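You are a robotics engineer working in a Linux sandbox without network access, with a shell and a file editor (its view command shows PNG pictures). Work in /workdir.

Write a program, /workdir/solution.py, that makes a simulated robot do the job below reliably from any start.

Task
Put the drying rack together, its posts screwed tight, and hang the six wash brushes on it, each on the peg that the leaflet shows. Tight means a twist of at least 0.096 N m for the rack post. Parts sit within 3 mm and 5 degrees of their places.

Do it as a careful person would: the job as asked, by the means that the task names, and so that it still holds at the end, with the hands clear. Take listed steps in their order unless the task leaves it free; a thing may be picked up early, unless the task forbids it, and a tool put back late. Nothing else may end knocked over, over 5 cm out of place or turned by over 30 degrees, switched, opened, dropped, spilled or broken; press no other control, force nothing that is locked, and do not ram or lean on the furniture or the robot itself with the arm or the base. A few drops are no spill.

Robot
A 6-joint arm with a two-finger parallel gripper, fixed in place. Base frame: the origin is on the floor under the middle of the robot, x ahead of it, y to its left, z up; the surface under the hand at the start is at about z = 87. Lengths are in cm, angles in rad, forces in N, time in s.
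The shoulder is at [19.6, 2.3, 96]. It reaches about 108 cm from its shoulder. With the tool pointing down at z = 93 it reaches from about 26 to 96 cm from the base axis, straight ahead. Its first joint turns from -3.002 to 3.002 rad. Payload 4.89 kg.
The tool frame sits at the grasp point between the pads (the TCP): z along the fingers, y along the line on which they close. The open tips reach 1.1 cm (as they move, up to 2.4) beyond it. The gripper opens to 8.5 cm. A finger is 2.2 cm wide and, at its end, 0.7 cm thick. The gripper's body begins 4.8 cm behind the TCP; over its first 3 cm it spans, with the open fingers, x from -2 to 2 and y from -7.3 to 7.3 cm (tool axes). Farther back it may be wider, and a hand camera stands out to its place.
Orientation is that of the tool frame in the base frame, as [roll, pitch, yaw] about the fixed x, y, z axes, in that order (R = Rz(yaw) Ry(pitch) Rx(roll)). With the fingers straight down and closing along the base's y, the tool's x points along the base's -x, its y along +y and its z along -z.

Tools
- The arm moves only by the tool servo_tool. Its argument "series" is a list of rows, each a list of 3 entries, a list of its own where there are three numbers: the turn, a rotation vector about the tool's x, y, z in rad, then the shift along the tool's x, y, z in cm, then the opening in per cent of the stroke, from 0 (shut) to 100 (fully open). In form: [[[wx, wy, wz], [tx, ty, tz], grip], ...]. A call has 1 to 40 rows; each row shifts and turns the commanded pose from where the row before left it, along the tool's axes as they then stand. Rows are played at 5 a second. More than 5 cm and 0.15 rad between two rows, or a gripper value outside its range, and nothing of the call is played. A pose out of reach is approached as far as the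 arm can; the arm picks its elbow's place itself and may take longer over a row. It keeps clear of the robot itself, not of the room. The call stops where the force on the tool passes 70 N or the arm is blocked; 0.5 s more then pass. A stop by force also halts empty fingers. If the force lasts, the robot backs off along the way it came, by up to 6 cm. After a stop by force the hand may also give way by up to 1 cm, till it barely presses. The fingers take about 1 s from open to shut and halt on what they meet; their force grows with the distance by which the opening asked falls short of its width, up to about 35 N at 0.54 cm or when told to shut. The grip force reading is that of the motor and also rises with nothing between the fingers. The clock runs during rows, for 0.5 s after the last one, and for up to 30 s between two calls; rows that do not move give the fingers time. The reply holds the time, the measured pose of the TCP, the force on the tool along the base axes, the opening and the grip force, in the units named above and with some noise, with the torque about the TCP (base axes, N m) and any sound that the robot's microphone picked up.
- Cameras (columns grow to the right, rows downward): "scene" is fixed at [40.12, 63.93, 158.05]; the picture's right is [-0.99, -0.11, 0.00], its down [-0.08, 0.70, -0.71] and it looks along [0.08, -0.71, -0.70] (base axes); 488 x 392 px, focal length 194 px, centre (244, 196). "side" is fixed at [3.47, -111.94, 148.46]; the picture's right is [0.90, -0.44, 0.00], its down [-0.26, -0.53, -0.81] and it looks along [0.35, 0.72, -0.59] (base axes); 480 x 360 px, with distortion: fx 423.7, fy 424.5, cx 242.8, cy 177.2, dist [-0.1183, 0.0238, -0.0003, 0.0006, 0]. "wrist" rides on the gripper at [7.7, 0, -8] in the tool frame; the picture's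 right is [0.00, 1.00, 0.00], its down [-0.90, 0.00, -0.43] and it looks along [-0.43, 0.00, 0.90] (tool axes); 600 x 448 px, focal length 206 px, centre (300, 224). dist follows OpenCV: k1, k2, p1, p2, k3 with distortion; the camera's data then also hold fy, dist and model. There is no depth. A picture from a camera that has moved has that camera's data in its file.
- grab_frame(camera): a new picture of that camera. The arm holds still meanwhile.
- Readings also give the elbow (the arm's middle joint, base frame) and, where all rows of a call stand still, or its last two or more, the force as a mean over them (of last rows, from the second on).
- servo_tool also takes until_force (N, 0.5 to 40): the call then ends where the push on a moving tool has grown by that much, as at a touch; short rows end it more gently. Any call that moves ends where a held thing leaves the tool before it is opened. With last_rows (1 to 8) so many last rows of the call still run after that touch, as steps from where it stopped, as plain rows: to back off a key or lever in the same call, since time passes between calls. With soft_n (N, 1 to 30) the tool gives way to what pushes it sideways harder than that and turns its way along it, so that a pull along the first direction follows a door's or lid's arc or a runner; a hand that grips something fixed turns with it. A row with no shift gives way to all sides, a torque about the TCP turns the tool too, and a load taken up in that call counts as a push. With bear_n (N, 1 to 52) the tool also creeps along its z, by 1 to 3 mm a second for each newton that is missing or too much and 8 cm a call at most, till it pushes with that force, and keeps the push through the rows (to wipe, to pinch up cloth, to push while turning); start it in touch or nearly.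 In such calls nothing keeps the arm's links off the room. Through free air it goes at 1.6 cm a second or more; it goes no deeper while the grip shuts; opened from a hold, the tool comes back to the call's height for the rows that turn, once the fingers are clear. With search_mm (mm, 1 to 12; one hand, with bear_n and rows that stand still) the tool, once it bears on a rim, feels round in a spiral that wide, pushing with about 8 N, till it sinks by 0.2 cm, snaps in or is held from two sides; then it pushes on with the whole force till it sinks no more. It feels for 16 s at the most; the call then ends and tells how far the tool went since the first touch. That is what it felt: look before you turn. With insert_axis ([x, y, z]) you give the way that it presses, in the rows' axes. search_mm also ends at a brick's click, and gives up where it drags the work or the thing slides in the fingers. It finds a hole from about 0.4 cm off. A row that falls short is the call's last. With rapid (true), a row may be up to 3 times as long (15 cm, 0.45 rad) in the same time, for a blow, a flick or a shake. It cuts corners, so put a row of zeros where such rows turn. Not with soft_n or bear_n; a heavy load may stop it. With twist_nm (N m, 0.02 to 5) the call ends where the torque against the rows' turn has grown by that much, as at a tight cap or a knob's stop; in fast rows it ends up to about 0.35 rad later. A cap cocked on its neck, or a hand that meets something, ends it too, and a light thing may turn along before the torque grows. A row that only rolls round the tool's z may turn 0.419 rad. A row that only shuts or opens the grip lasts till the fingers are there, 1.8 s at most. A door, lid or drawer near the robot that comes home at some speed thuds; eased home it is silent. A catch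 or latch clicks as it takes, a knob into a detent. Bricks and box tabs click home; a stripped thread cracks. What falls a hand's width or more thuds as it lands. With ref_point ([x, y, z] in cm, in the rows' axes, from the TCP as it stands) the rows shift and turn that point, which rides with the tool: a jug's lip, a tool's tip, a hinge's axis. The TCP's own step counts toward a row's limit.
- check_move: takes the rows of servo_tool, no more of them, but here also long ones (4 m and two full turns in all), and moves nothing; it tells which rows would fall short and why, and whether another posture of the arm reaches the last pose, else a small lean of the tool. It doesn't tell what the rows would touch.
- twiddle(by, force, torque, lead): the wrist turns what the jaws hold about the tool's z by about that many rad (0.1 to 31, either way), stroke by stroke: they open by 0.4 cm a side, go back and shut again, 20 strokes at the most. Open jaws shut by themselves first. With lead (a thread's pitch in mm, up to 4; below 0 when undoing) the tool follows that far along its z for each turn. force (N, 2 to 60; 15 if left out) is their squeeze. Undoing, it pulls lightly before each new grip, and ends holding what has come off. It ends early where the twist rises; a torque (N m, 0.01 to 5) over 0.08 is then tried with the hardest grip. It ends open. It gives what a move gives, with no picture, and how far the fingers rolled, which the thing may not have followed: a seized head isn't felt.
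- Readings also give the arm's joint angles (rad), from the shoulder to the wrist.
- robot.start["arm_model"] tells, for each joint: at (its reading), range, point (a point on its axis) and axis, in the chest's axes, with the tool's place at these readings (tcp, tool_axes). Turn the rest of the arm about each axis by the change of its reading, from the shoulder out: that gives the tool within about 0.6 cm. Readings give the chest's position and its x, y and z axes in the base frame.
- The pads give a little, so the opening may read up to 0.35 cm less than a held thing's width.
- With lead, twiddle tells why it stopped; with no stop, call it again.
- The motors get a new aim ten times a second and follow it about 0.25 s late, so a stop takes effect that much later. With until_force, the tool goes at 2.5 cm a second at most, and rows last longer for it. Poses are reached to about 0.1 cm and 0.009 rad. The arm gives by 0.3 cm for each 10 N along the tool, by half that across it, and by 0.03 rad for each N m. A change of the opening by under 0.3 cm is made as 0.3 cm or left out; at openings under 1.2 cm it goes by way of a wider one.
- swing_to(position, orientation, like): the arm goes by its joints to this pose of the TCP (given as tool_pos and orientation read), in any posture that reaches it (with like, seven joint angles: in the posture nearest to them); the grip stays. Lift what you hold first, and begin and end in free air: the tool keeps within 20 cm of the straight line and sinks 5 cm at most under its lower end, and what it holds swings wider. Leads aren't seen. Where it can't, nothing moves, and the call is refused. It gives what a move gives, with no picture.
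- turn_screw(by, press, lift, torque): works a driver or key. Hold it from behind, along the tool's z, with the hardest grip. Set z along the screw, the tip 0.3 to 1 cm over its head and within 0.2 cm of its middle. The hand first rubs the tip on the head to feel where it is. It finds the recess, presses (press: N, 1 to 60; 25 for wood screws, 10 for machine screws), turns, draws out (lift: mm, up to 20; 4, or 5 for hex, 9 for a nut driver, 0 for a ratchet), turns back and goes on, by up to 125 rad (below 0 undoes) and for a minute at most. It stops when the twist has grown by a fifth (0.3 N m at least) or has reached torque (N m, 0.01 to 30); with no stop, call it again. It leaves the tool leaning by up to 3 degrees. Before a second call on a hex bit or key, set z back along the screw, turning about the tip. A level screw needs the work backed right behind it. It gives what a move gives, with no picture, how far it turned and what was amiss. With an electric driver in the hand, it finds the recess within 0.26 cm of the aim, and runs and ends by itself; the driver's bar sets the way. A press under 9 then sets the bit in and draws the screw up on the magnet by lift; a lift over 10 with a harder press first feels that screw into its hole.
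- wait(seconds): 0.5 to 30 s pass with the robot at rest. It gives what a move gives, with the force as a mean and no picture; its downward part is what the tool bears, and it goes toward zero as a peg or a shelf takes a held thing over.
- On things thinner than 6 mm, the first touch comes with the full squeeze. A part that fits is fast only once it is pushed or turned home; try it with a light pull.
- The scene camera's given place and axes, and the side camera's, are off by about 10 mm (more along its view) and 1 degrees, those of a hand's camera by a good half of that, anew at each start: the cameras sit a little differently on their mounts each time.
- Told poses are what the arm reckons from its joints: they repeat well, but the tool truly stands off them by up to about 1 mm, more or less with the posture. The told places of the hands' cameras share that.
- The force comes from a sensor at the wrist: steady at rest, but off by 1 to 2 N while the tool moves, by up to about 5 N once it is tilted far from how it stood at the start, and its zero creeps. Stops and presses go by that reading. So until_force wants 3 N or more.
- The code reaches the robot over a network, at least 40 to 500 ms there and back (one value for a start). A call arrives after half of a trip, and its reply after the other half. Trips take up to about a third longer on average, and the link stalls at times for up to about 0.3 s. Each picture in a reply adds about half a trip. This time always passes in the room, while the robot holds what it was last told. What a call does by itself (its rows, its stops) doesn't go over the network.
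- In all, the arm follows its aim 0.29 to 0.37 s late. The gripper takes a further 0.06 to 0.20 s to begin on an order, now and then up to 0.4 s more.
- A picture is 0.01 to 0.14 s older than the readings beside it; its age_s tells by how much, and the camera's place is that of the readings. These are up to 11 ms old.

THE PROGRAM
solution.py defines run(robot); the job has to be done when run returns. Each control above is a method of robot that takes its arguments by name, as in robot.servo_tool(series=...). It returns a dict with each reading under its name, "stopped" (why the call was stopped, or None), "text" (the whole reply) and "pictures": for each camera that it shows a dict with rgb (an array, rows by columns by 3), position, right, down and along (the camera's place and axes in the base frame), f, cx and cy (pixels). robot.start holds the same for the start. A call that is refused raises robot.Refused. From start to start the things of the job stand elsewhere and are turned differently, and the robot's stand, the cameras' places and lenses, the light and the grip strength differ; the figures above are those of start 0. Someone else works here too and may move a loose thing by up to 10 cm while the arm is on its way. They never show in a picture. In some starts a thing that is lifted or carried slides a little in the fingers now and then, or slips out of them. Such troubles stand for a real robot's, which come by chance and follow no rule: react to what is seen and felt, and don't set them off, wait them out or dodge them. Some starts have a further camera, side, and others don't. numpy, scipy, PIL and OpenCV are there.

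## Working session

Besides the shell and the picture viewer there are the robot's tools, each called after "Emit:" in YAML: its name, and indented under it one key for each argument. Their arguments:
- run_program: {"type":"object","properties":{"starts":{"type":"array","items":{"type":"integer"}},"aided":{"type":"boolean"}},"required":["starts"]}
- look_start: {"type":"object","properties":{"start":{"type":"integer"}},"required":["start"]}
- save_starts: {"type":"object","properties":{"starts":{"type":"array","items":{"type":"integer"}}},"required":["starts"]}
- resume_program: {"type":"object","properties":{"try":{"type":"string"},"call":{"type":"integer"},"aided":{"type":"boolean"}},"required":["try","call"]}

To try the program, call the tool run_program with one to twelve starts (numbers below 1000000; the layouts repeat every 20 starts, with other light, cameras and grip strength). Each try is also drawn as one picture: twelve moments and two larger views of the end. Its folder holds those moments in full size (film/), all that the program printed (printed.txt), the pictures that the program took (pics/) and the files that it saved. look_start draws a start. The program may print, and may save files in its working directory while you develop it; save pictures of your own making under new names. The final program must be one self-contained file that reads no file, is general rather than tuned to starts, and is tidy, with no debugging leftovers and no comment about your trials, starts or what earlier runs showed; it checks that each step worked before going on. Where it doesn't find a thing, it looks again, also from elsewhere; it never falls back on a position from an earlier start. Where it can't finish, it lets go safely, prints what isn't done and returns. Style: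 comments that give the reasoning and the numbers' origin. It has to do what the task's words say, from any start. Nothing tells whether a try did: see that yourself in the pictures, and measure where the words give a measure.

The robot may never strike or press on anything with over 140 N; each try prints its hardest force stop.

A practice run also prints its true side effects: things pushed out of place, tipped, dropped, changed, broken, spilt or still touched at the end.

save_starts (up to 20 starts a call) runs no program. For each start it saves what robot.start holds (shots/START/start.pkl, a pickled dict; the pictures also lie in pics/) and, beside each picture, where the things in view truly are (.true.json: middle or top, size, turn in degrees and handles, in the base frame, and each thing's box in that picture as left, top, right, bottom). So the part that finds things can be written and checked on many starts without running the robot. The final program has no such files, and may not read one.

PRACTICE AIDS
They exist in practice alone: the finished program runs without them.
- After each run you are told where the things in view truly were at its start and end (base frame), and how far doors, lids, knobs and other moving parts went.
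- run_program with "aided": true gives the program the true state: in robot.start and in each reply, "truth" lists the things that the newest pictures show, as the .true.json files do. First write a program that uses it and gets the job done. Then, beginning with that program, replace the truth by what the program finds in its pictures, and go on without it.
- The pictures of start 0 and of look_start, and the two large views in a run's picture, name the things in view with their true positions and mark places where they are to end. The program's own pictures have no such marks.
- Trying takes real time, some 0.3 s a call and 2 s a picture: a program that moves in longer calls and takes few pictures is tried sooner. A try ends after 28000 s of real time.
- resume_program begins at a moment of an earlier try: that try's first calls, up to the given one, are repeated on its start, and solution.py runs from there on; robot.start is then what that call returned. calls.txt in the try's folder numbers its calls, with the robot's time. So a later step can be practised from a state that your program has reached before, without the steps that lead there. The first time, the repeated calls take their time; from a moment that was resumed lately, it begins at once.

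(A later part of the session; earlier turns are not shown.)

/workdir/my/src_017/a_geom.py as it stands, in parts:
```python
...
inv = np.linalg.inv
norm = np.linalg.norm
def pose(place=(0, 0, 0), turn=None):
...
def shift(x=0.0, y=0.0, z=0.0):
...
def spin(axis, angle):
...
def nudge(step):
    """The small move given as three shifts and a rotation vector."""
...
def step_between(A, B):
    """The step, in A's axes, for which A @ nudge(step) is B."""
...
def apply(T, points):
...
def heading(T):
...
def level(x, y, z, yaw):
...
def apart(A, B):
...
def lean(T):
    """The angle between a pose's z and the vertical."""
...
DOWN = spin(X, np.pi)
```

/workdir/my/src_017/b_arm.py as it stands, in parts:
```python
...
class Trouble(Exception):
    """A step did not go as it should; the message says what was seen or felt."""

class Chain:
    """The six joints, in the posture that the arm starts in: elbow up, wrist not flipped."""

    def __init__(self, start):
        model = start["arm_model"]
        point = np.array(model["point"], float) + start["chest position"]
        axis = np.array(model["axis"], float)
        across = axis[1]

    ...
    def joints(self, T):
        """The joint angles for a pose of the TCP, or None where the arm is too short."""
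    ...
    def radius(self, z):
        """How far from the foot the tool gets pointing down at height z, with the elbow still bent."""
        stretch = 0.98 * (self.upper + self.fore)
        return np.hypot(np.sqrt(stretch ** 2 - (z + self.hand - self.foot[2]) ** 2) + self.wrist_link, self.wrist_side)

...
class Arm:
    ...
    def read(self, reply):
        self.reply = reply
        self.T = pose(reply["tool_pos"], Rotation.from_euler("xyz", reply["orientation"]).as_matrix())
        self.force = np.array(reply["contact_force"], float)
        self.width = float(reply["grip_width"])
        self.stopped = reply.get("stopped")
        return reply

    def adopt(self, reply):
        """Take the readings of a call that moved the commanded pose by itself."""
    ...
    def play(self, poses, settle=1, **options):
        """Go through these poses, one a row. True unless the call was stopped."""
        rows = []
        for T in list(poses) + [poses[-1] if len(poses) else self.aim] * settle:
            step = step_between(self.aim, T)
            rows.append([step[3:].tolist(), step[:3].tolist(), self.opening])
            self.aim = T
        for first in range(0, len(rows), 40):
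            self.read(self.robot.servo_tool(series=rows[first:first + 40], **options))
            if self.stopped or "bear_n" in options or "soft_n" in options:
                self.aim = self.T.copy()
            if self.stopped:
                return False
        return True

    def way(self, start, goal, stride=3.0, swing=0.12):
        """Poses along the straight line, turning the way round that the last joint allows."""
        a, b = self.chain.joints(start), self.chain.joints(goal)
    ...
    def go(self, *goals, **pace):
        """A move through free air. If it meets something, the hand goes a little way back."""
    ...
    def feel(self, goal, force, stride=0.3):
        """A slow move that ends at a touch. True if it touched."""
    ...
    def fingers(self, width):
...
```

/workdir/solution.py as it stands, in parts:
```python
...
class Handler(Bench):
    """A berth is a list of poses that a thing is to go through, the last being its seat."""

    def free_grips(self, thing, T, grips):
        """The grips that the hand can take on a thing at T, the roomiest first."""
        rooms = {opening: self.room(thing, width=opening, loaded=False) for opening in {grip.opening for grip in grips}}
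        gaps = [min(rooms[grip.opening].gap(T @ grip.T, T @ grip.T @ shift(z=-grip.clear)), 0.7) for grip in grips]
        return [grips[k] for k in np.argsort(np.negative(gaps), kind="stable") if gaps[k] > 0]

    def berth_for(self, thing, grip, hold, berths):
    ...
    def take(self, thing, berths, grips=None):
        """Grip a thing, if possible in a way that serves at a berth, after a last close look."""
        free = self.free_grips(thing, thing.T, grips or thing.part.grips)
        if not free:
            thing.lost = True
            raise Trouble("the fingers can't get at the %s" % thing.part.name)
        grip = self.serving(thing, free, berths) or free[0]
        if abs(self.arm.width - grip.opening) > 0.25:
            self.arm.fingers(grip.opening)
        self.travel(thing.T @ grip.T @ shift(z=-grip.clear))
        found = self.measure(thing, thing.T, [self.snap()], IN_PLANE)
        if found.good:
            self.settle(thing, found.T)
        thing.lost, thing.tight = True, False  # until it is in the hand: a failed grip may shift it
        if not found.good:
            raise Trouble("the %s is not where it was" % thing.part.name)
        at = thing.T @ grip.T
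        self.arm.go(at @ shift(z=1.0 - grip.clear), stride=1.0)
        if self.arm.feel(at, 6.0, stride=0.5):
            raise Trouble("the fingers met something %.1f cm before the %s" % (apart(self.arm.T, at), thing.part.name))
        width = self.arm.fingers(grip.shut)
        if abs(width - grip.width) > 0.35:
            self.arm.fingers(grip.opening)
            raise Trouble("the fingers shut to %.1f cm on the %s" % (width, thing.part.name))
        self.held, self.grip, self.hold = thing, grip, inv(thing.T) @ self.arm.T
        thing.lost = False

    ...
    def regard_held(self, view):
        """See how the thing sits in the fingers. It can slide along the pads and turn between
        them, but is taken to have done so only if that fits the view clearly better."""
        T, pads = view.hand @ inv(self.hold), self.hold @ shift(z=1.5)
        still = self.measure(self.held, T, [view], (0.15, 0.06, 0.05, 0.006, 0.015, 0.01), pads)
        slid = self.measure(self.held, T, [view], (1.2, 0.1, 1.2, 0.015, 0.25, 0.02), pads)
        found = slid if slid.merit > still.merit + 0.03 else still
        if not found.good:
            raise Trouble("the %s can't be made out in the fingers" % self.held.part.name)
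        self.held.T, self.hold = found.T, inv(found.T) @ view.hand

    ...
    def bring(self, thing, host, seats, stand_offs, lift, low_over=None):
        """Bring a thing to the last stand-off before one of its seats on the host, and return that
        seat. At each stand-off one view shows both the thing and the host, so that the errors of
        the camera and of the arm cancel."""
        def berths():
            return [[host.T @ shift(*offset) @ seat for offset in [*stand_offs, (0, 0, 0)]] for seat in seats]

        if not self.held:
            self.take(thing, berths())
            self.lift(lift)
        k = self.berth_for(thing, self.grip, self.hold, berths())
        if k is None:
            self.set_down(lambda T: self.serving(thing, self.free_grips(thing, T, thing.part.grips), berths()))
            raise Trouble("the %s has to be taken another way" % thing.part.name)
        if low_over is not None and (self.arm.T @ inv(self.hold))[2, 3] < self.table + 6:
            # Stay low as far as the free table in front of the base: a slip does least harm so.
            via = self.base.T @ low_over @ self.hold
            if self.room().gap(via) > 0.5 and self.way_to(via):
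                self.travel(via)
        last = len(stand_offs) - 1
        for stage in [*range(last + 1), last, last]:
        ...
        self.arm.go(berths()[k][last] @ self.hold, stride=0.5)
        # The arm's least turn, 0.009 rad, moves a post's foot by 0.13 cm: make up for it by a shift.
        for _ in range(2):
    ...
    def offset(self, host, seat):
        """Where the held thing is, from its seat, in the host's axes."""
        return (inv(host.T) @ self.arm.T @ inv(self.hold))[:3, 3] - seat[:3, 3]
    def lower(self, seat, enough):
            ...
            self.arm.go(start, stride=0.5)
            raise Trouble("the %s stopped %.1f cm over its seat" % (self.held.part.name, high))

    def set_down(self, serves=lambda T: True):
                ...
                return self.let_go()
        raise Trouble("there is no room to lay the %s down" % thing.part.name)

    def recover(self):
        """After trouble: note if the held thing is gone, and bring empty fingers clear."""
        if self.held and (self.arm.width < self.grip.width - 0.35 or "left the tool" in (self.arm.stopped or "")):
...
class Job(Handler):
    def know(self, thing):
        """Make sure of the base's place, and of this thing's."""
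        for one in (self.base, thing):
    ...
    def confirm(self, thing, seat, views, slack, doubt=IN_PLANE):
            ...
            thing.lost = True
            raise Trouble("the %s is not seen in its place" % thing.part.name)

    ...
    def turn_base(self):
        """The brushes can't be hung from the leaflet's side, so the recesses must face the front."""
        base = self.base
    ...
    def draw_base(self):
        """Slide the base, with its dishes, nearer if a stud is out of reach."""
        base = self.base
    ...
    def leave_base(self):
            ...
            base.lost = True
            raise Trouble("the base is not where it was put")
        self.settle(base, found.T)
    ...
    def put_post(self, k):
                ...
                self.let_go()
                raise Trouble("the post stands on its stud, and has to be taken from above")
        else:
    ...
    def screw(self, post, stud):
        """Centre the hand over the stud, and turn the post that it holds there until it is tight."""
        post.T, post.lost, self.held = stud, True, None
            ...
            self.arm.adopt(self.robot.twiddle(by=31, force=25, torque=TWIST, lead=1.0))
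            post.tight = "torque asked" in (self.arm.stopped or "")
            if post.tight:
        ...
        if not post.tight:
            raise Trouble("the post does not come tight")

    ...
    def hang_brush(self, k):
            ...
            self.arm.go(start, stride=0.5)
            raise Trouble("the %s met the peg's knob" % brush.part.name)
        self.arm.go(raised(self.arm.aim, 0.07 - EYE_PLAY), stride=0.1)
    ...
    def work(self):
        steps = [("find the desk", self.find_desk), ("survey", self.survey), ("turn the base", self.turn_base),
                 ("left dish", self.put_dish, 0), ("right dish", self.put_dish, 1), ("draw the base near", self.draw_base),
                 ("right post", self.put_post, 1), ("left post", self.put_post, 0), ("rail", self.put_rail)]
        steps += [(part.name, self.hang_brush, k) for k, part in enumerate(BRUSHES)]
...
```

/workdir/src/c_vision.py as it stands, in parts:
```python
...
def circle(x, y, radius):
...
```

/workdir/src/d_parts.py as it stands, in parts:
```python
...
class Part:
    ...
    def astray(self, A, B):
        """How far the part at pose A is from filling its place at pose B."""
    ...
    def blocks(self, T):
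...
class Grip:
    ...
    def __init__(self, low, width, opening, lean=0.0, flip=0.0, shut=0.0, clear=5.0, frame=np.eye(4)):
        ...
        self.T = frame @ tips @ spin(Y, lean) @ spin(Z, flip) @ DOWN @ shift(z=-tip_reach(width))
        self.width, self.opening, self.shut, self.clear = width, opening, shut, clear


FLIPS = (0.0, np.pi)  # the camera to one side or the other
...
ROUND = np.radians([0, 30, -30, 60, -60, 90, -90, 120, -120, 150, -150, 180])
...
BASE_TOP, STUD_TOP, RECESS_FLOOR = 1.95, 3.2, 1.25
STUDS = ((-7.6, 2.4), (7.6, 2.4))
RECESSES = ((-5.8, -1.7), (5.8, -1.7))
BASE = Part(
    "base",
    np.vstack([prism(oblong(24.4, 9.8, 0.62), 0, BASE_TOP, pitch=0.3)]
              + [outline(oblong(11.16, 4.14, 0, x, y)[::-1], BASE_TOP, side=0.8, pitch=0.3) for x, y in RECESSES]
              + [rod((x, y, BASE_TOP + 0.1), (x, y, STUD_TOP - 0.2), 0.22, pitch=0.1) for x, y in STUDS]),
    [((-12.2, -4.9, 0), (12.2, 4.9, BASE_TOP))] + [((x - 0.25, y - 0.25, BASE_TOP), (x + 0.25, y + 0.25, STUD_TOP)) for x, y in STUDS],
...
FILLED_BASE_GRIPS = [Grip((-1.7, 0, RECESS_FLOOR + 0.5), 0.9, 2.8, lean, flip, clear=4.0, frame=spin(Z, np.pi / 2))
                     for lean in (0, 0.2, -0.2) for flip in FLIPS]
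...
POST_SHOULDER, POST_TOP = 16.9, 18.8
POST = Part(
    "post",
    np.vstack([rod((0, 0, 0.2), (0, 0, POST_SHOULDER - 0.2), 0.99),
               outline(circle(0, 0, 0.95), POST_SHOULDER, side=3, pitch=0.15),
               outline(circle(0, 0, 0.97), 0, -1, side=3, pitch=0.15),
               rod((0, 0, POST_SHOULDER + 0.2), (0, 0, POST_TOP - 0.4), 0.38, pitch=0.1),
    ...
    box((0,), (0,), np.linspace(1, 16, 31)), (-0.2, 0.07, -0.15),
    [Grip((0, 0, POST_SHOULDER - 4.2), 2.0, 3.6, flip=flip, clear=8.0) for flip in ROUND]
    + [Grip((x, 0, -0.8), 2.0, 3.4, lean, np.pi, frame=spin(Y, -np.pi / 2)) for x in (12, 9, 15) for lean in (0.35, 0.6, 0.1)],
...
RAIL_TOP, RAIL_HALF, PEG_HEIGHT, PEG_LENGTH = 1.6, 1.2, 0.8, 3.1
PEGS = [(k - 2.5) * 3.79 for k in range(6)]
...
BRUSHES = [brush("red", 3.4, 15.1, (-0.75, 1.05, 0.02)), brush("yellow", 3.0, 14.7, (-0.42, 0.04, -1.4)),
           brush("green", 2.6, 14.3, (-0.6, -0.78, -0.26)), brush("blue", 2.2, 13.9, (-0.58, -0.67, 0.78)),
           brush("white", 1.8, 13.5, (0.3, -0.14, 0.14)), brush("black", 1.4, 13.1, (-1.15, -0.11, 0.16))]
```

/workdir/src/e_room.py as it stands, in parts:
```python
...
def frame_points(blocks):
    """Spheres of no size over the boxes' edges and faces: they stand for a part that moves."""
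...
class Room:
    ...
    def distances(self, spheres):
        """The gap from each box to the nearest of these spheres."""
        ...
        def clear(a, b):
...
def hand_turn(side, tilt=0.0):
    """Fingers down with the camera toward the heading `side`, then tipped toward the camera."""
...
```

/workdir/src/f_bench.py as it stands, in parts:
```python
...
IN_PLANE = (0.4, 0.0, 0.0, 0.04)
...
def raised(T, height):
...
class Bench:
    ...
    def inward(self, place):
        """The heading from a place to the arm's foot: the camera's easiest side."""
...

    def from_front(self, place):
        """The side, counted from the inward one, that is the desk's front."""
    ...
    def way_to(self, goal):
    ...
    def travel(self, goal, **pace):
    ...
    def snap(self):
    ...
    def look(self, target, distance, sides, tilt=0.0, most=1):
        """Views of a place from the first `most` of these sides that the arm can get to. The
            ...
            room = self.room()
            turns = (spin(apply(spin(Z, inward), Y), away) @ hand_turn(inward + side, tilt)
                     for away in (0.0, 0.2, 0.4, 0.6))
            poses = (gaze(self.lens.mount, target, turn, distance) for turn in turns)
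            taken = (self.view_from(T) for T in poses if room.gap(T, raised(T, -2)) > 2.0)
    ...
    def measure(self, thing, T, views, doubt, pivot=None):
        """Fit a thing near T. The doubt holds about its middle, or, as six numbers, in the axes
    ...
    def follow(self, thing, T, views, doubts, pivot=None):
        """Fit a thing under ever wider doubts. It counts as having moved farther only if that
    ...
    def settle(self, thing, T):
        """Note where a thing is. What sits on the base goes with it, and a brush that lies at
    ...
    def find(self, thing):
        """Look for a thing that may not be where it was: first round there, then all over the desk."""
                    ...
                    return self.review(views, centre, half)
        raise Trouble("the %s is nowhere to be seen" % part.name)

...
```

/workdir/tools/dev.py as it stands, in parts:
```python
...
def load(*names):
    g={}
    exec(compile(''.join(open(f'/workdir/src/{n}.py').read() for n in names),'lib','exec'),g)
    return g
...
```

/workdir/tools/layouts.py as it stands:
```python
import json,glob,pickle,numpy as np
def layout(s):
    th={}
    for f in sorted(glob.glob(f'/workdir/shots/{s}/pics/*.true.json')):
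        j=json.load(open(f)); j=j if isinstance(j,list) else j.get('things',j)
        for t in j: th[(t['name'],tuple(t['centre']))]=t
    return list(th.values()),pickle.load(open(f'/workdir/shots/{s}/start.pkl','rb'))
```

```bash
cd /workdir && cat > src/g_job.py <<'EOF'


# ---------------------------------------------------------------------------------------------
# Handling: taking a thing, bringing it to its seat, and letting go.
# ---------------------------------------------------------------------------------------------
class Handler(Bench):
    """A berth is a list of poses that a thing is to go through, the last being its seat."""

    def free_grips(self, thing, T, grips):
        """The grips that the hand can take on a thing at T; tight ones come last."""
        rooms = {width: self.room(thing, width=width, loaded=False) for width in {grip.opening for grip in grips}}
        gaps = [min(rooms[grip.opening].gap(T @ grip.T, T @ grip.T @ shift(z=-grip.clear)), 0.4) for grip in grips]
        return [grips[k] for k in np.argsort(np.negative(gaps), kind="stable") if gaps[k] > 0.12]

    def berth_for(self, thing, grip, hold, berths, reserve=0.0):
        """The first of the berths at which the hand has room to bring the thing and to draw back."""
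        room = self.room(thing, width=grip.opening, loaded=False)
        room.reserve = reserve
        for k, berth in enumerate(berths):
            hands = [T @ hold for T in berth]
            if room.gap(*hands, hands[-1] @ grip.retreat) > 3 * reserve:
                return k
        return None

    def serving(self, thing, grips, berths):
        """The first grip that serves at a berth, if possible with some play for a slide in the fingers."""
        return next((grip for reserve in (0.15, 0.08, 0.03) for grip in grips
                     if self.berth_for(thing, grip, grip.T, berths, reserve) is not None), None)

    def take(self, thing, berths, grips=None):
        """Grip a thing, if possible in a way that serves at a berth, after a last close look."""
        name, free = thing.part.name, self.free_grips(thing, thing.T, grips or thing.part.grips)
        if not free:
            thing.lost = True
            raise Trouble("the fingers can't get at the %s" % name)
        grip = self.serving(thing, free, berths) or free[0]
        if abs(self.arm.width - grip.opening) > 0.25:
            self.arm.fingers(grip.opening)
        self.travel(thing.T @ grip.T @ shift(z=-grip.clear))
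        found = self.measure(thing, thing.T, [self.snap()], IN_PLANE)
        if not found.good:
            thing.lost = True
            raise Trouble("the %s is not where it was" % name)
        self.settle(thing, found.T)
        at = thing.T @ grip.T
        if self.room(thing, width=grip.opening).gap(at) < 0.05:
            raise Trouble("the %s lies too close to something for this grip" % name)
        thing.lost, thing.tight = True, False  # until it is in the hand: a failed grip may shift it
        self.arm.go(at @ shift(z=1.0 - grip.clear), stride=1.0)
        if self.arm.feel(at, 6.0, stride=0.5) and apart(self.arm.T, at) > 0.3:
            raise Trouble("the fingers met something %.1f cm before the %s" % (apart(self.arm.T, at), name))
        width = self.arm.fingers(grip.shut)
        if abs(width - grip.width) > 0.35:
            self.arm.fingers(grip.opening)
            raise Trouble("the fingers shut to %.1f cm on the %s" % (width, name))
        self.held, self.grip, self.hold = thing, grip, inv(thing.T) @ self.arm.T
        thing.lost = False

    def lift(self, height):
        self.arm.go(raised(self.arm.aim, height), stride=0.7)

    def open_hand(self):
        self.held.T, self.held.lost, self.held = self.arm.T @ inv(self.hold), True, None
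        self.arm.fingers(self.grip.opening)

    def let_go(self):
        self.open_hand()
        self.arm.go(self.arm.aim @ self.grip.retreat, stride=1.0)

    def regard_held(self, view):
        """See how the thing sits in the fingers: it can slide along the pads and turn between them."""
        doubts = [(0.15, 0.06, 0.05, 0.006, 0.015, 0.01)]
        doubts += [(far, 0.1, far, 0.015, 0.2 * far, 0.02) for far in (0.5, 1.2, 2.5)]
        found = self.follow(self.held, view.hand @ inv(self.hold), [view], doubts, self.hold @ shift(z=1.5))
        if found.score < 0.4:
            name = self.held.part.name
            self.set_down()
            raise Trouble("the %s can't be made out in the fingers" % name)
        self.held.T, self.hold = found.T, inv(found.T) @ view.hand

    def regard_host(self, host, views):
        """See where the base stands now, or the rail, which rocks a little on its pins."""
        doubts = [(0.25, 0, 0, 0.02), (1.0, 0, 0, 0.08)] if host is self.base else [(0.15, 0.1, 0.04, 0.01)]
        found = self.follow(host, host.T, views, doubts)
        if found.good:
            self.settle(host, found.T)
        return found.good

    def bring(self, thing, host, seats, stand_offs, lift, low_over=None):
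        """Bring a thing to the last stand-off before one of its seats on the host, and return that
        seat. At each stand-off one view shows both the thing and the host, so that the errors of
        the camera and of the arm cancel."""
        def berths():
            return [[host.T @ shift(*offset) @ seat for offset in [*stand_offs, (0, 0, 0)]] for seat in seats]

        if not self.held:
            self.take(thing, berths())
            self.lift(lift)
        k = self.berth_for(thing, self.grip, self.hold, berths())
        if k is None:
            self.set_down(lambda T: self.serving(thing, self.free_grips(thing, T, thing.part.grips), berths()))
            raise Trouble("the %s has to be taken another way" % thing.part.name)
        if low_over is not None and (self.arm.T @ inv(self.hold))[2, 3] < self.table + 6:
            # Carry it low over the table, and raise it only in front of the rack.
            via = self.base.T @ low_over @ self.hold
            if self.room().gap(via) > 0.5 and self.way_to(via):
                self.travel(via)
        last = len(stand_offs) - 1
        for stage in [*range(last + 1), last, last]:
            self.travel(berths()[k][stage] @ self.hold)
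            view = self.snap()
            self.regard_held(view)
            if not self.regard_host(host, [view]):
                self.base.lost = True
                raise Trouble("the %s is not where it was" % host.part.name)
            error = step_between(berths()[k][stage], thing.T)
            if stage == last and norm(error[:3]) < 0.25 and norm(error[3:]) < 0.03:
                break
        self.arm.go(berths()[k][last] @ self.hold, stride=0.5)
        # The arm's least turn, 0.009 rad, moves a post's foot by 0.13 cm: make up for it by a shift.
        for _ in range(2):
            error = np.array(stand_offs[last]) - self.offset(host, seats[k])
            if norm(error) > 0.07:
                self.arm.go(pose(host.T[:3, :3] @ error) @ self.arm.aim)
        return seats[k]

    def offset(self, host, seat):
        """Where the held thing is, from its seat, in the host's axes."""
        return (inv(host.T) @ self.arm.T @ inv(self.hold))[:3, 3] - seat[:3, 3]

    def lower(self, seat, enough):
        """Lower the held thing onto its seat on the base, by feel. If it stops higher than `enough`
        it bears on a rim: then rub it round in small circles till it drops in, or take it up again."""
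        start, high = self.arm.aim, self.offset(self.base, seat)[2]
        bottom = raised(start, -high - 0.5)
        for radius in (0.0, 0.14, 0.28):
            if radius:
                pressed = raised(start, self.arm.T[2, 3] - start[2, 3] - 0.17)  # the arm gives this much at 5 N
                self.arm.play([shift(x, y) @ pressed for x, y in circle(0, 0, radius)[::2]] + [pressed])
            self.arm.feel(bottom, 9.0, stride=0.2)
            high = self.offset(self.base, seat)[2]
            if high < enough:
                return
        self.arm.go(start, stride=0.5)
        raise Trouble("the %s stopped %.1f cm over its seat" % (self.held.part.name, high))

    def set_down(self, serves=lambda T: True):
        """Lay the held thing on a free patch of table, if possible in a pose that serves."""
        part, room = self.held.part, self.room()
        poses = [self.desk @ level(x, y, 0, yaw + np.pi / 2) @ pose(-apply(rest, part.middle) * (1, 1, 0)) @ rest
                 for rest in (*part.rests, np.eye(4)) for y in (-13, -17, -10, -20)
                 for x in (0, -5, 5, -10, 10) for yaw in ROUND]
        roomy = [T for T in poses if room.gap(*(raised(T, z) @ self.hold for z in (0.4, 3)),
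                                              raised(T, 0.4) @ self.hold @ self.grip.retreat) > 1.2]
        for T in itertools.chain(filter(serves, roomy), roomy):
            way = self.way_to(raised(T, 3) @ self.hold)
            if way:
                self.arm.go(*way)
                self.arm.feel(raised(T, -1.0) @ self.hold, 4.0)
                return self.let_go()
        raise Trouble("there is no room to lay the %s down" % part.name)

    def recover(self):
        """After trouble: note if the held thing is gone, and bring empty fingers clear."""
        self.arm.aim = self.arm.T.copy()
        if self.held and (self.arm.emptied or self.arm.width < self.grip.width - 0.35):
            self.open_hand()
        room, back = self.room(), self.arm.aim @ shift(z=-5)
        if not self.held and room.gap(self.arm.aim) < 1.0 and room.gaps(back)[0] is not None:
            self.arm.go(back, stride=1.0)

    def empty_hand(self):
        """Put down what the hand still holds: on a free patch, or else on whatever lies below it."""
        try:
            if self.held:
                self.set_down()
        except Trouble:
            self.recover()
            if self.held:
                self.arm.feel(raised(self.arm.aim, self.table - self.arm.aim[2, 3]), 4.0, stride=0.5)
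                self.let_go()


# ---------------------------------------------------------------------------------------------
# The job.
# ---------------------------------------------------------------------------------------------
TWIST = 0.15  # N m: half as much again as is asked, since the wrist's reading is off by up to 0.03
HANGING = pose(turn=np.c_[Z, -X, -Y])  # a brush with its eye up and its flat side to the front
EYE_PLAY = 0.3  # cm by which a brush's eye hangs below the middle of its peg


class Job(Handler):
    def know(self, thing):
        """Make sure of the base's place, and of this thing's."""
        for one in (self.base, thing):
            if one.lost:
                self.find(one)

    def seated(self, thing, place, slack):
        """Whether a thing, where it was last seen, is in this place; if so, that is noted."""
        if thing.seat is None and thing is not self.held and not thing.lost:
            if thing.part.astray(thing.T, place) < slack:
                thing.seat = inv(self.base.T) @ place
        return thing.seat is not None

    def confirm(self, thing, host, seat, views, slack, doubt=IN_PLANE):
        """Check in these views that a thing that was just let go is on its seat on the host."""
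        self.regard_host(host, views)
        found = self.measure(thing, host.T @ seat, views, doubt)
        if found.good:
            self.settle(thing, found.T)
        if not self.seated(thing, host.T @ seat, slack):
            thing.lost = True
            raise Trouble("the %s is not seen in its place" % thing.part.name)

    # The base.

    def shortfall(self, T):
        """By how much the farther stud of a base at T is out of reach for a hand that points down
        and has to rise over the post."""
        chain = self.arm.chain
        far = max(norm(apply(T, (*stud, 0))[:2] - chain.foot[:2]) for stud in STUDS)
        return max(far - chain.radius(self.table + BASE_TOP + POST_TOP + 3.5), 0.0)

    def best_stand(self, sliding):
        """The nearest place for the base where it faces the front, leaves room for the fingers
        round the other things, and has its studs in reach. If it is to slide, the way must be free."""
        now, room = inv(self.desk) @ self.base.T, self.room(self.base, loaded=False)

        def gap(T):
            return room.distances(frame_points(BASE.blocks(self.desk @ T)[:1]))[3:].min()

        def cost(T):
            return (apart(T, now) + 10 * abs(np.sin(heading(T) - heading(now)))
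                    + 20 * self.shortfall(self.desk @ T) + 6 * max(2.2 - gap(T), 0))

        # The leaflet may stand askew by a quarter: the more to a side, the more to the front.
        stands = [level(x, y, 0, yaw) for x in np.arange(-10, 11.0) for y in np.arange(-14, 0.1, 0.5)
                  for yaw in np.arange(-3, 4) * 0.1 if y <= -0.25 * abs(x) - 12.2 * abs(yaw) - 0.4]
        least = min(0.7, gap(now)) - 0.1
        for T in sorted(stands, key=cost):
            between = [now @ nudge(step_between(now, T) * s) for s in np.linspace(0, 1, 8)[1:-1]] if sliding else []
            if gap(T) > 0.7 and all(gap(step) > least for step in between):
                return self.desk @ T
        return self.desk

    def turn_base(self):
        """The brushes can't be hung from the leaflet's side, so the recesses must face the front."""
        base = self.base
        self.know(base)
        if self.held is not base and base.T[:3, 1] @ self.desk[:3, 1] > 0.8:
            return
        goal = self.best_stand(False)
        if not self.held:
            self.take(base, [[raised(goal, 3.7), goal]])
            self.lift(3.7)
        self.travel(raised(goal, 3.7) @ self.hold, stride=1.5, swing=0.08)
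        self.arm.feel(raised(goal, -0.6) @ self.hold, 12.0)  # the base weighs 10 N
        self.leave_base()

    def draw_base(self):
        """Slide the base, with its dishes, nearer if a stud is out of reach."""
        base = self.base
        for _ in range(3):
            if self.held:
                self.leave_base()
            self.know(base)
            if not self.shortfall(base.T) or any(post.tight for post in self.posts):
                return
            goal = self.best_stand(True)
            if self.shortfall(goal) > self.shortfall(base.T) - 0.5:
                return
            self.take(base, [[goal]], FILLED_BASE_GRIPS)
            self.arm.feel(goal @ self.hold, 30.0, stride=0.5)
            self.leave_base()

    def leave_base(self):
        base = self.base
        self.let_go()
        self.settle(base, level(*base.T[:2, 3], self.table, heading(base.T)))
        if not self.regard_host(base, self.look(base.middle, 20, (0, 0.8, -0.8))):
            base.lost = True
            raise Trouble("the base is not where it was put")

    # The parts, in the leaflet's order.

    def put_dish(self, k):
        dish, seat = self.dishes[k], shift(*RECESSES[k], RECESS_FLOOR)
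        self.know(dish)
        if self.seated(dish, self.base.T @ seat, 0.3):
            return
        seats = sorted((seat, seat @ spin(Z, np.pi)), key=lambda T: -(self.base.T @ T)[:3, 0] @ dish.T[:3, 0])
        self.lower(self.bring(dish, self.base, seats, [(0, 0, 1.6)], 2.0), 0.3)
        self.let_go()
        self.confirm(dish, self.base, seat, [self.snap()], 0.3)

    def put_post(self, k):
        post, seat = self.posts[k], shift(*STUDS[k], BASE_TOP)
        self.know(post)
        if post.tight and self.seated(post, self.base.T @ seat, 0.3):
            return
        # Before it is screwed, the post rests 0.45 cm over its seat; on top of the stud, 1.25 cm.
        if self.held or POST.astray(post.T, self.base.T @ raised(seat, 0.3)) > 1.2:
            seats = [seat @ spin(Z, turn - np.pi / 2) for turn in ROUND]
            self.lower(self.bring(post, self.base, seats, [(0, 0, 2.2)], 3.0), 0.85)
            if lean(self.arm.T @ DOWN) > 0.04:
                self.let_go()
                raise Trouble("the post stands on its stud, and has to be taken from above")
        else:
            self.take(post, [], POST.grips[:len(ROUND)])
        self.screw(post, self.base.T @ seat)
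        views = self.look(apply(post.T, (0, 0, 10)), 24, (0.5, -0.5, 0, 1.0, -1.0), -0.6)
        self.confirm(post, self.base, seat, views, 0.3, (0.4, 0, 0, 0))

    def screw(self, post, stud):
        """Centre the hand over the stud, and turn the post that it holds there until it is tight."""
        post.T, post.lost, self.held = stud, True, None
        self.arm.fingers(2.8)
        self.arm.go(level(*stud[:2, 3], self.arm.aim[2, 3], heading(self.arm.aim)) @ DOWN, stride=0.5)
        for _ in range(2):  # the thread has four turns of 1 mm, and a call rolls three
            self.arm.adopt(self.robot.twiddle(by=31, force=25, torque=TWIST, lead=1.0))
            post.tight = "torque asked" in self.arm.stopped
            if post.tight:
                break
        self.arm.fingers(3.6)
        self.arm.go(raised(self.arm.aim, stud[2, 3] + POST_TOP + 3.5 - self.arm.aim[2, 3]), stride=1.5)
        if not post.tight:
            raise Trouble("the post does not come tight")

    def put_rail(self):
        rail, seat = self.rail, shift(0, STUDS[0][1], BASE_TOP + POST_SHOULDER)
        self.know(rail)
        if self.seated(rail, self.base.T @ seat, 0.3):
            return
        self.bring(rail, self.base, [seat], [(0, -4.0, 2.8), (0, 0, 2.8)], 2.0, shift(0, -11, 2.5))
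        self.lower(seat, 0.3)
        self.let_go()
        self.confirm(rail, self.base, seat, [self.snap()], 0.3)

    def hang_brush(self, k):
        """The leaflet shows a brush in the middle of its peg. Their weight tips the rail forward,
        which swings them back by 0.2 cm: so they are hung a little short."""
        brush, rail = self.brushes[k], self.rail
        seat = shift(PEGS[k], -RAIL_HALF - PEG_LENGTH / 2 - 0.07, PEG_HEIGHT) @ HANGING
        hung = raised(seat, -EYE_PLAY)
        self.know(brush)
        if self.seated(brush, rail.T @ hung, 0.7):
            return
        self.bring(brush, rail, [seat], [(0, -3.6, 0), (0, -2.5, 0)], 2.0, level(PEGS[k] / 2, -7.0, 3.0, np.pi / 2))
        start = self.arm.aim
        self.arm.feel(pose(-self.offset(rail, seat)[1] * rail.T[:3, 1]) @ start, 3.0, stride=0.2)
        if self.offset(rail, seat)[1] < -0.3:
            self.arm.go(start, stride=0.5)
            raise Trouble("the %s met the peg's knob" % brush.part.name)
        self.arm.go(raised(self.arm.aim, 0.07 - EYE_PLAY), stride=0.1)
        self.let_go()
        self.confirm(brush, rail, hung, [self.snap()], 0.7, (0.4, 0.05, 0.04, 0.1))

    def inspect(self):
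        """Look the rack over from two sides, with the hand well clear of it. What is not seen in
        its place is to be done again."""
        target = apply(self.base.T, (0, 0, 11))
        front = self.from_front(target)
        views = sum((self.look(target, 27, front + side * np.array([1, 0.5, 1.6, 0]), -0.6) for side in (0.45, -0.45)), [])
        self.regard_host(self.base, views)
        for thing in self.things:
            if thing.seat is not None:
                found = self.measure(thing, thing.T, views, (0.3, 0.2, 0.03, 0.03))
                if found.count > 60 and (found.score < 0.45 or thing.part.astray(found.T, thing.T) > 0.5):
                    thing.seat, thing.lost = None, True

    def attempt(self, name, step, *details):
        """Try a step until it works. Each try begins with what is known by then."""
        for count in range(10):
            try:
                if count:
                    self.recover()
                step(*details)
                return True
            except (Trouble, self.robot.Refused, np.linalg.LinAlgError) as trouble:
                print("%s: %s" % (name, trouble))
                if isinstance(trouble, Missing):
                    break
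        return False

    def assemble(self):
        """Go through the leaflet's steps. Only a brush can be left out without harm to the rest."""
        frame = [("turn the base", self.turn_base), ("left dish", self.put_dish, 0), ("right dish", self.put_dish, 1),
                 ("draw the base near", self.draw_base), ("right post", self.put_post, 1),
                 ("left post", self.put_post, 0), ("rail", self.put_rail)]
        for step in frame + [(part.name, self.hang_brush, k) for k, part in enumerate(BRUSHES)]:
            if not self.attempt(*step):
                self.attempt("let go", self.empty_hand)
                if step in frame:
                    return

    def work(self):
        parts = [*self.dishes, *self.posts, self.rail, *self.brushes]
        if self.attempt("find the desk", self.find_desk) and self.attempt("survey", self.survey):
            for _ in range(3):
                self.assemble()
                self.attempt("inspect", self.inspect)
                if all(thing.seat is not None for thing in parts):
                    break
        missing = [thing.part.name for thing in parts if thing.seat is None]
        print("Not in place: %s." % ", ".join(missing) if missing else "The rack is built, and the brushes hang on it.")


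def run(robot):
    Job(robot).work()
EOF
python3 - <<'EOF'
def sub(f,a,b,count=1):
    s=open('/workdir/src/'+f).read(); assert s.count(a)>=1,(f,a); open('/workdir/src/'+f,'w').write(s.replace(a,b,count))
sub('b_arm.py','''class Chain:''','''class Missing(Trouble):
    """A thing was looked for all over the desk, and not found."""


class Chain:''')
sub('b_arm.py','''        self.stopped = reply.get("stopped")
''','''        self.stopped = reply.get("stopped") or ""
        self.emptied = "left the tool" in self.stopped
''')
sub('b_arm.py','''            if self.stopped or "bear_n" in options or "soft_n" in options:
                self.aim = self.T.copy()
            if self.stopped:
                return False
''','''            if self.stopped:
                self.aim = self.T.copy()
                if self.emptied:
                    raise Trouble("it slipped out of the fingers")
                return False
''')
sub('f_bench.py','raise Trouble("the %s is nowhere to be seen" % part.name)','raise Missing("the %s is nowhere to be seen" % part.name)')
sub('d_parts.py','''        self.width, self.opening, self.shut, self.clear = width, opening, shut, clear
''','''        self.width, self.opening, self.shut, self.clear = width, opening, shut, clear
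        self.retreat = shift(z=-min(clear, 7.2))
''')
EOF
grep -n "stopped" src/*.py | grep -v "^src/[xy]\|exp"
```

```text
src/b_arm.py:109:        self.stopped = reply.get("stopped") or ""
src/b_arm.py:110:        self.emptied = "left the tool" in self.stopped
src/b_arm.py:120:        """Go through these poses, one a row. True unless the call was stopped."""
src/b_arm.py:128:            if self.stopped:
src/b_arm.py:161:            why = self.stopped or "it fell %.1f cm short" % apart(self.T, goals[-1])
src/g_job.py:145:        raise Trouble("the %s stopped %.1f cm over its seat" % (self.held.part.name, high))
src/g_job.py:322:            post.tight = "torque asked" in self.arm.stopped
```

```bash
cd /workdir && python3 - <<'EOF'
def sub(f,a,b,count=1):
    s=open('/workdir/src/'+f).read(); assert s.count(a)>=1,(f,a); open('/workdir/src/'+f,'w').write(s.replace(a,b,count))
sub('d_parts.py',"self.retreat = shift(z=-min(clear, 7.2))","self.retreat = shift(z=-clear)")
sub('d_parts.py',"flip=flip, clear=8.0)","flip=flip, clear=7.2)")
sub('g_job.py',"T @ grip.T @ shift(z=-grip.clear)), 0.4)","T @ grip.T @ grip.retreat), 0.4)")
sub('g_job.py',"self.travel(thing.T @ grip.T @ shift(z=-grip.clear))","self.travel(thing.T @ grip.T @ grip.retreat)")
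EOF
cd tools && python3 -c "
from layouts import *
th,st=layout(16)
for t in th: print({k:v for k,v in t.items() if k not in('box',)})
" | cut -c1-200 | head -30
```

```text
{'name': 'drying rack base', 'centre': [58.7, -69.8, 88.6], 'size': [24.4, 9.8, 3.2], 'yaw': 98.0, 'tilt': 0, 'foot_top_z': [87.0, 90.2]}
{'name': 'drip dish', 'centre': [47.4, -56.9, 87.8], 'size': [11.0, 4.0, 1.7], 'yaw': -102.0, 'tilt': 0, 'foot_top_z': [87.0, 88.7]}
{'name': 'drip dish', 'centre': [47.6, -73.2, 87.8], 'size': [11.0, 4.0, 1.7], 'yaw': -80.0, 'tilt': 0, 'foot_top_z': [87.0, 88.7]}
{'name': 'peg rail', 'centre': [37.7, -69.2, 87.8], 'size': [23.0, 5.5, 1.6], 'yaw': -81.0, 'tilt': 0, 'foot_top_z': [87.0, 88.6]}
{'name': 'red wash brush', 'centre': [41.1, -38.8, 88.5], 'size': [3.4, 0.7, 15.1], 'yaw': -94.0, 'tilt': 90, 'foot_top_z': [88.2, 88.9]}
{'name': 'yellow wash brush', 'centre': [42.1, -26.5, 88.5], 'size': [3.0, 0.7, 14.7], 'yaw': -94.0, 'tilt': 90, 'foot_top_z': [88.2, 88.9]}
{'name': 'green wash brush', 'centre': [41.0, -47.0, 88.5], 'size': [2.6, 0.7, 14.3], 'yaw': -94.0, 'tilt': 90, 'foot_top_z': [88.2, 88.9]}
{'name': 'blue wash brush', 'centre': [42.2, -30.7, 88.5], 'size': [2.2, 0.7, 13.9], 'yaw': -94.0, 'tilt': 90, 'foot_top_z': [88.2, 88.9]}
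{'name': 'white wash brush', 'centre': [41.6, -42.9, 88.5], 'size': [1.8, 0.7, 13.5], 'yaw': -94.0, 'tilt': 90, 'foot_top_z': [88.2, 88.9]}
{'name': 'black wash brush', 'centre': [42.4, -34.8, 88.5], 'size': [1.8, 0.7, 13.1], 'yaw': -94.0, 'tilt': 90, 'foot_top_z': [88.2, 88.9]}
{'name': 'rack post', 'centre': [56.2, -41.7, 97.6], 'size': [2.0, 2.0, 18.8], 'yaw': -95.0, 'tilt': 0, 'foot_top_z': [88.2, 107.0]}
{'name': 'rack post', 'centre': [55.6, -48.1, 97.6], 'size': [2.0, 2.0, 18.8], 'yaw': -95.0, 'tilt': 0, 'foot_top_z': [88.2, 107.0]}
{'name': 'brush rest', 'centre': [42.4, -36.8, 87.6], 'size': [24.4, 9.5, 1.2], 'yaw': -94.0, 'tilt': 0, 'foot_top_z': [87.0, 88.2]}
{'name': 'post holder', 'centre': [55.9, -44.9, 88.1], 'size': [12.0, 5.6, 2.3], 'yaw': -95.0, 'tilt': 0, 'foot_top_z': [87.0, 89.3]}
```

```bash
cd /workdir && python3 - <<'EOF'
def sub(f,a,b,count=1):
    s=open('/workdir/src/'+f).read(); assert s.count(a)>=1,(f,a); open('/workdir/src/'+f,'w').write(s.replace(a,b,count))
sub('g_job.py',"grip.retreat) > 3 * reserve:","grip.retreat) > reserve:")
sub('g_job.py','''        """The first grip that serves at a berth, if possible with some play for a slide in the fingers."""
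        return next((grip for reserve in (0.15, 0.08, 0.03) for grip in grips
                     if self.berth_for(thing, grip, grip.T, berths, reserve) is not None), None)
''','''        """The grips that serve at a berth; first those that leave play for a slide in the fingers."""
        return (grip for reserve in (0.1, 0.02) for grip in grips
                if self.berth_for(thing, grip, grip.T, berths, reserve) is not None)
''')
sub('g_job.py','''        if not free:
            thing.lost = True
            raise Trouble("the fingers can't get at the %s" % name)
        grip = self.serving(thing, free, berths) or free[0]
        if abs(self.arm.width - grip.opening) > 0.25:
            self.arm.fingers(grip.opening)
        self.travel(thing.T @ grip.T @ grip.retreat)
''','''        for grip in itertools.chain(self.serving(thing, free, berths), free):
            if abs(self.arm.width - grip.opening) > 0.25:
                self.arm.fingers(grip.opening)
            way = self.way_to(thing.T @ grip.T @ grip.retreat)
            if way:
                break
        else:
            thing.lost = True
            raise Trouble("the fingers can't get at the %s" % name)
        self.arm.go(*way)
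''')
sub('g_job.py',"self.set_down(lambda T: self.serving(thing, self.free_grips(thing, T, thing.part.grips), berths()))","self.set_down(lambda T: any(self.serving(thing, self.free_grips(thing, T, thing.part.grips), berths())))")
sub('g_job.py',"""        rooms = {width: self.room(thing""","""        grips = [grip for grip in grips if (T @ grip.T)[2, 2] < grip.steep]
        rooms = {width: self.room(thing""")
sub('g_job.py',"""        grips = [grip for grip in grips if (T @ grip.T)[2, 2] < grip.steep]
""","""        grips = [grip for grip in grips if (T @ grip.T)[2, 2] < -0.6]  # from above, within 53 degrees
""")
sub('g_job.py',"return max(far - chain.radius(self.table + BASE_TOP + POST_TOP + 3.5), 0.0)","return far - chain.radius(self.table + BASE_TOP + POST_TOP + 3.5)")
sub('g_job.py',"+ 20 * self.shortfall(self.desk @ T) + 6 * max(2.2 - gap(T), 0))","+ 20 * max(self.shortfall(self.desk @ T) + 1.5, 0) + 6 * max(2.2 - gap(T), 0))")
sub('g_job.py',"if not self.shortfall(base.T) or any","if self.shortfall(base.T) < 0 or any")
sub('b_arm.py',"stretch = 0.98 * (self.upper + self.fore)","stretch = np.cos(0.32 / 2) * (self.upper + self.fore)")
sub('b_arm.py','with the elbow still bent."""','with the elbow bent by 0.32 rad."""')
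EOF
cd tools; sed -i "s/c,sz=np.array(x\['centre'\]),np.array(x\['size'\])/c,sz=np.array(x['centre']),np.array(x.get('size',[0,0,0]))/; s/np.radians(x\['yaw'\])/np.radians(x.get('yaw',0))/; s/if x\['name'\] in('lid','jar') or 'jar' in x\['name'\]/if x['name']=='lid'/" dry.py; time python3 dry.py
```

```text
0 rows 1218 cpu 8 short -2.0 cal8 base->[-2. -1.] 0.00 post:g1 rail:g1 bad  near
1 rows 1227 cpu 6 short -7.4 cal8 dish:g1 post:g2 gree:g21 bad  near
2 rows 1315 cpu 8 short -2.3 cal8 base->[ -5. -10.] -0.20 rail:g4 gree:g17 bad  near
3 rows 1255 cpu 8 short -1.9 cal8 dish:g1 base->[-7. -5.] -0.20 post:g1 rail:g1 red :g2 gree:g21 whit:g2 blac:g21 bad  near
4 rows 1216 cpu 3 short -2.2 cal8 post:g1 bad  near
5 rows 1371 cpu 7 short -1.8 cal8 base->[-2. -1.] 0.00 post:g1 gree:g21 whit:g21 bad  near
6 rows 1258 cpu 7 short -1.7 cal8 base->[-2. -4.] 0.00 bad  near
7 rows 1360 cpu 8 short -1.5 cal8 dish:g1 base->[-4.  -8.5] -0.00 post:g1 gree:g18 bad  near
8 rows 1235 cpu 3 short -4.7 cal8 post:g1 rail:g1 bad  near
9 rows 1189 cpu 3 short -6.6 cal8 post:g1 yell:g21 blue:g21 blac:g21 bad  near
10 rows 1287 cpu 7 short -1.6 cal8 base->[-2. -3.] 0.00 post:g1 yell:g21 blue:g21 bad  near
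11 rows 1324 cpu 8 short -1.8 cal8 base->[-1. -2.] -0.10 post:g1 yell:g21 bad  near
12 rows 1199 cpu 3 short -1.0 cal8 post:g5 red :g1 yell:g21 bad  near ['lid 1.7 red brush']
13 rows 1236 cpu 3 short -7.9 cal8 post:g1 bad  near
14 rows 1313 cpu 6 short -1.7 cal8 base->[-5. -2.] 0.00 post:g1 red :g21 yell:g21 blue:g21 blac:g21 bad  near
15 rows 1304 cpu 7 short -1.8 cal8 dish:g1 base->[-2. -1.] -0.00 rail:g1 bad  near
16 rows 1321 cpu 28 short 0.5 cal8 base->[-2.  -2.5] -0.10 dish:g9 dish:g16 base->[ -9. -12.] -0.00 post:g1 NOVIEW right post NOVIEW right post NOVIEW right post NOVIEW right post NOVIEW right post NOVIEW right post NOVIEW right post NOVIEW right post NOVIEW right post NOVIEW right post NOVIEW right post NOVIEW right post NOVIEW right post NOVIEW right post NOVIEW right post NOVIEW right post NOVIEW right post NOVIEW right post NOVIEW right post NOVIEW right post bad  near 
   right post: there is no room to lay the post down x10; right post: the fingers can't get at the post x20; Not in place: post, post, rail, red brush, yellow brush, green brush, blue brush, white brush, black brush. x1
17 rows 1164 cpu 3 short -5.5 cal8 yell:g21 bad  near
18 rows 1191 cpu 3 short -1.5 cal8 dish:g6 post:g1 rail:g1 bad  near
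19 rows 1479 cpu 7 short -1.9 cal8 base->[-1. -1.] -0.00 post:g1 gree:g21 bad  nearlib:213: UserWarning: Gimbal lock detected. Setting third angle to zero since it is not possible to uniquely determine all angles.

real	1m16.340s
user	2m15.603s
sys	0m2.151s
```

```bash
cd /workdir && python3 - <<'EOF'
def sub(f,a,b,count=1):
    s=open('/workdir/src/'+f).read(); assert s.count(a)>=1,(f,a); open('/workdir/src/'+f,'w').write(s.replace(a,b,count))
sub('d_parts.py',"        self.retreat = shift(z=-clear)\n","")
sub('g_job.py','''    def free_grips(self''','''    def drawn_back(self, T, distance):
        """The pose drawn back along the fingers. Where the arm is too short for that, the hand leans."""
        back = T @ shift(z=-distance)
        for away in (0.0, 0.1, 0.2):
            leaning = pose(back[:3, 3]) @ self.outward(back[:3, 3], away) @ pose(turn=back[:3, :3])
            q = self.arm.chain.joints(leaning)
            if q is not None and q[2] > 0.4:
                break
        return leaning

    def free_grips(self''')
sub('f_bench.py','''    def from_front(self''','''    def outward(self, place, angle):
        """The turn that leans the fingers at a place away from the foot, and so brings the wrist nearer."""
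        return spin(apply(spin(Z, self.inward(place)), Y), angle)

    def from_front(self''')
sub('f_bench.py','''            turns = (spin(apply(spin(Z, inward), Y), away) @ hand_turn(inward + side, tilt)
                     for away in (0.0, 0.2, 0.4, 0.6))
''','''            turns = (self.outward(target, away) @ hand_turn(inward + side, tilt) for away in (0.0, 0.2, 0.4, 0.6))
''')
sub('g_job.py',"gaps = [min(rooms[grip.opening].gap(T @ grip.T, T @ grip.T @ grip.retreat), 0.4) for grip in grips]","gaps = [min(rooms[grip.opening].gap(T @ grip.T, self.drawn_back(T @ grip.T, grip.clear)), 0.4) for grip in grips]")
sub('g_job.py',"hands[-1] @ grip.retreat)","self.drawn_back(hands[-1], grip.clear))")
sub('g_job.py',"self.way_to(thing.T @ grip.T @ grip.retreat)","self.way_to(self.drawn_back(thing.T @ grip.T, grip.clear))")
sub('g_job.py',"self.arm.go(at @ shift(z=1.0 - grip.clear), stride=1.0)","self.arm.go(self.drawn_back(at, grip.clear - 1.0), stride=1.0)")
sub('g_job.py',"self.arm.go(self.arm.aim @ self.grip.retreat, stride=1.0)","self.arm.go(self.drawn_back(self.arm.aim, self.grip.clear), stride=1.0)")
sub('g_job.py',"""        roomy = [T for T in poses if room.gap(*(raised(T, z) @ self.hold for z in (0.4, 3)),
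                                              raised(T, 0.4) @ self.hold @ self.grip.retreat) > 1.2]
""","""        hands = [raised(T, 0.4) @ self.hold for T in poses]
        roomy = [T for T, hand in zip(poses, hands) if room.gap(hand, raised(hand, 3), hand @ shift(z=-5)) > 1.2]
""")
sub('g_job.py',"room, back = self.room(), self.arm.aim @ shift(z=-5)","room, back = self.room(), self.drawn_back(self.arm.aim, 5.0)")
sub('g_job.py',"self.arm.go(raised(self.arm.aim, stud[2, 3] + POST_TOP + 3.5 - self.arm.aim[2, 3]), stride=1.5)","self.arm.go(self.drawn_back(self.arm.aim, stud[2, 3] + POST_TOP + 3.8 - self.arm.aim[2, 3]), stride=1.0)")
sub('g_job.py','''is out of reach for a hand that points down
        and has to rise over the post."""''','''is out of reach for a hand that points down
        and brings the post."""''')
sub('g_job.py',"chain.radius(self.table + BASE_TOP + POST_TOP + 3.5)","chain.radius(self.table + STUD_TOP + 1.0 + POST.grips[0].T[2, 3])")
sub('g_job.py',"self.shortfall(self.desk @ T) + 1.5, 0)","self.shortfall(self.desk @ T) + 1.0, 0)")
sub('b_arm.py',"np.cos(0.32 / 2)","np.cos(0.4 / 2)")
sub('b_arm.py','by 0.32 rad','by 0.4 rad')
EOF
cd tools; cat > t26.py <<'EOF'
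from dry import *
import warnings; warnings.simplefilter('ignore')
old=Dry.take
def take(s,thing,berths,grips=None):
    if thing in s.brushes:
        out=[]
        for k in (0,1,2,4):
            g=thing.part.grips[k]; room=s.room(thing,width=g.opening,loaded=False)
            gs=[room.gaps(T)[0] for T in (thing.T@g.T,s.drawn_back(thing.T@g.T,5))]
            gs=None if any(x is None for x in gs) else np.minimum(*gs)[1:]
            out.append('g%d %s b%s'%(k,'reach' if gs is None else '%.1f@%d'%(gs.min(),gs.argmin()+1),[s.berth_for(thing,g,g.T,berths,r) for r in (.1,.02)]))
    old(s,thing,berths,grips)
    if thing in s.brushes and thing.part.grips.index(s.grip)>3: sys.stderr.write('%s %s %s\n'%(thing.part.name,apply(inv(s.desk),thing.T[:3,3]).round(0),out))
Dry.take=take
for n in sys.argv[1:]: print(one(int(n)),flush=True)
EOF
python3 t26.py 9 14 16 3 2 2>&1 | cut -c1-400
```

```text
yellow brush [-41. -11.   2.] ['g0 reach b[0, 0]', 'g1 reach b[0, 0]', 'g2 reach b[None, 0]', 'g4 reach b[0, 0]']
blue brush [-37. -11.   2.] ['g0 reach b[0, 0]', 'g1 reach b[0, 0]', 'g2 reach b[0, 0]', 'g4 reach b[0, 0]']
black brush [-33. -11.   2.] ['g0 reach b[0, 0]', 'g1 reach b[0, 0]', 'g2 reach b[0, 0]', 'g4 reach b[0, 0]']
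9 rows 1195 cpu 3 short -8.4 cal8 post:g1 yell:g21 blue:g21 blac:g21 bad  near 
   
red brush [-30.  -7.   2.] ['g0 0.3@3 b[0, 0]', 'g1 -1.4@3 b[0, 0]', 'g2 0.7@40 b[None, 0]', 'g4 0.3@3 b[0, 0]']
yellow brush [-41.  -4.   2.] ['g0 -3.0@3 b[0, 0]', 'g1 -4.7@3 b[0, 0]', 'g2 -1.0@3 b[None, None]', 'g4 -3.0@3 b[0, 0]']
blue brush [-37.  -5.   2.] ['g0 -1.8@3 b[0, 0]', 'g1 -3.5@3 b[0, 0]', 'g2 0.2@3 b[None, None]', 'g4 -1.8@3 b[0, 0]']
black brush [-33.  -6.   2.] ['g0 -0.8@3 b[0, 0]', 'g1 -2.5@3 b[0, 0]', 'g2 1.2@3 b[None, None]', 'g4 -0.8@3 b[0, 0]']
14 rows 1315 cpu 8 short -1.1 cal8 base->[-2.  -2.5] 0.00 post:g1 red :g21 yell:g21 blue:g21 blac:g21 bad  near 
   
16 rows 2558 cpu 18 short -1.4 cal8 base->[-2.  -2.5] -0.10 dish:g9 dish:g16 base->[ -9. -12.] -0.00 post:g1 bad  near 
   rail: the fingers can't get at the rail x30; Not in place: rail, red brush, yellow brush, green brush, blue brush, white brush, black brush. x1
red brush [-28. -13.   2.] ['g0 -0.3@3 b[0, 0]', 'g1 -2.1@3 b[0, 0]', 'g2 0.7@42 b[None, None]', 'g4 -0.3@3 b[0, 0]']
green brush [-20. -11.   2.] ['g0 -1.7@3 b[0, 0]', 'g1 -3.0@3 b[0, 0]', 'g2 0.4@3 b[None, None]', 'g4 -1.7@3 b[0, 0]']
white brush [-24. -12.   2.] ['g0 -1.0@3 b[0, 0]', 'g1 -2.7@3 b[0, 0]', 'g2 1.1@3 b[None, None]', 'g4 -1.0@3 b[0, 0]']
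black brush [-32. -13.   2.] ['g0 0.3@3 b[0, 0]', 'g1 -1.4@3 b[0, 0]', 'g2 1.5@4 b[None, None]', 'g4 0.3@3 b[0, 0]']
3 rows 1237 cpu 7 short -1.1 cal8 dish:g1 base->[-6. -3.] -0.00 post:g1 rail:g1 red :g21 gree:g21 whit:g21 blac:g21 bad  near 
   
green brush [-18. -16.   2.] ['g0 -0.1@35 b[0, 0]', 'g1 -1.0@27 b[0, 0]', 'g2 0.1@35 b[None, None]', 'g4 -0.1@35 b[0, 0]']
2 rows 1304 cpu 7 short -1.0 cal8 base->[-3.  -8.5] 0.00 gree:g21 bad  near 
   
```

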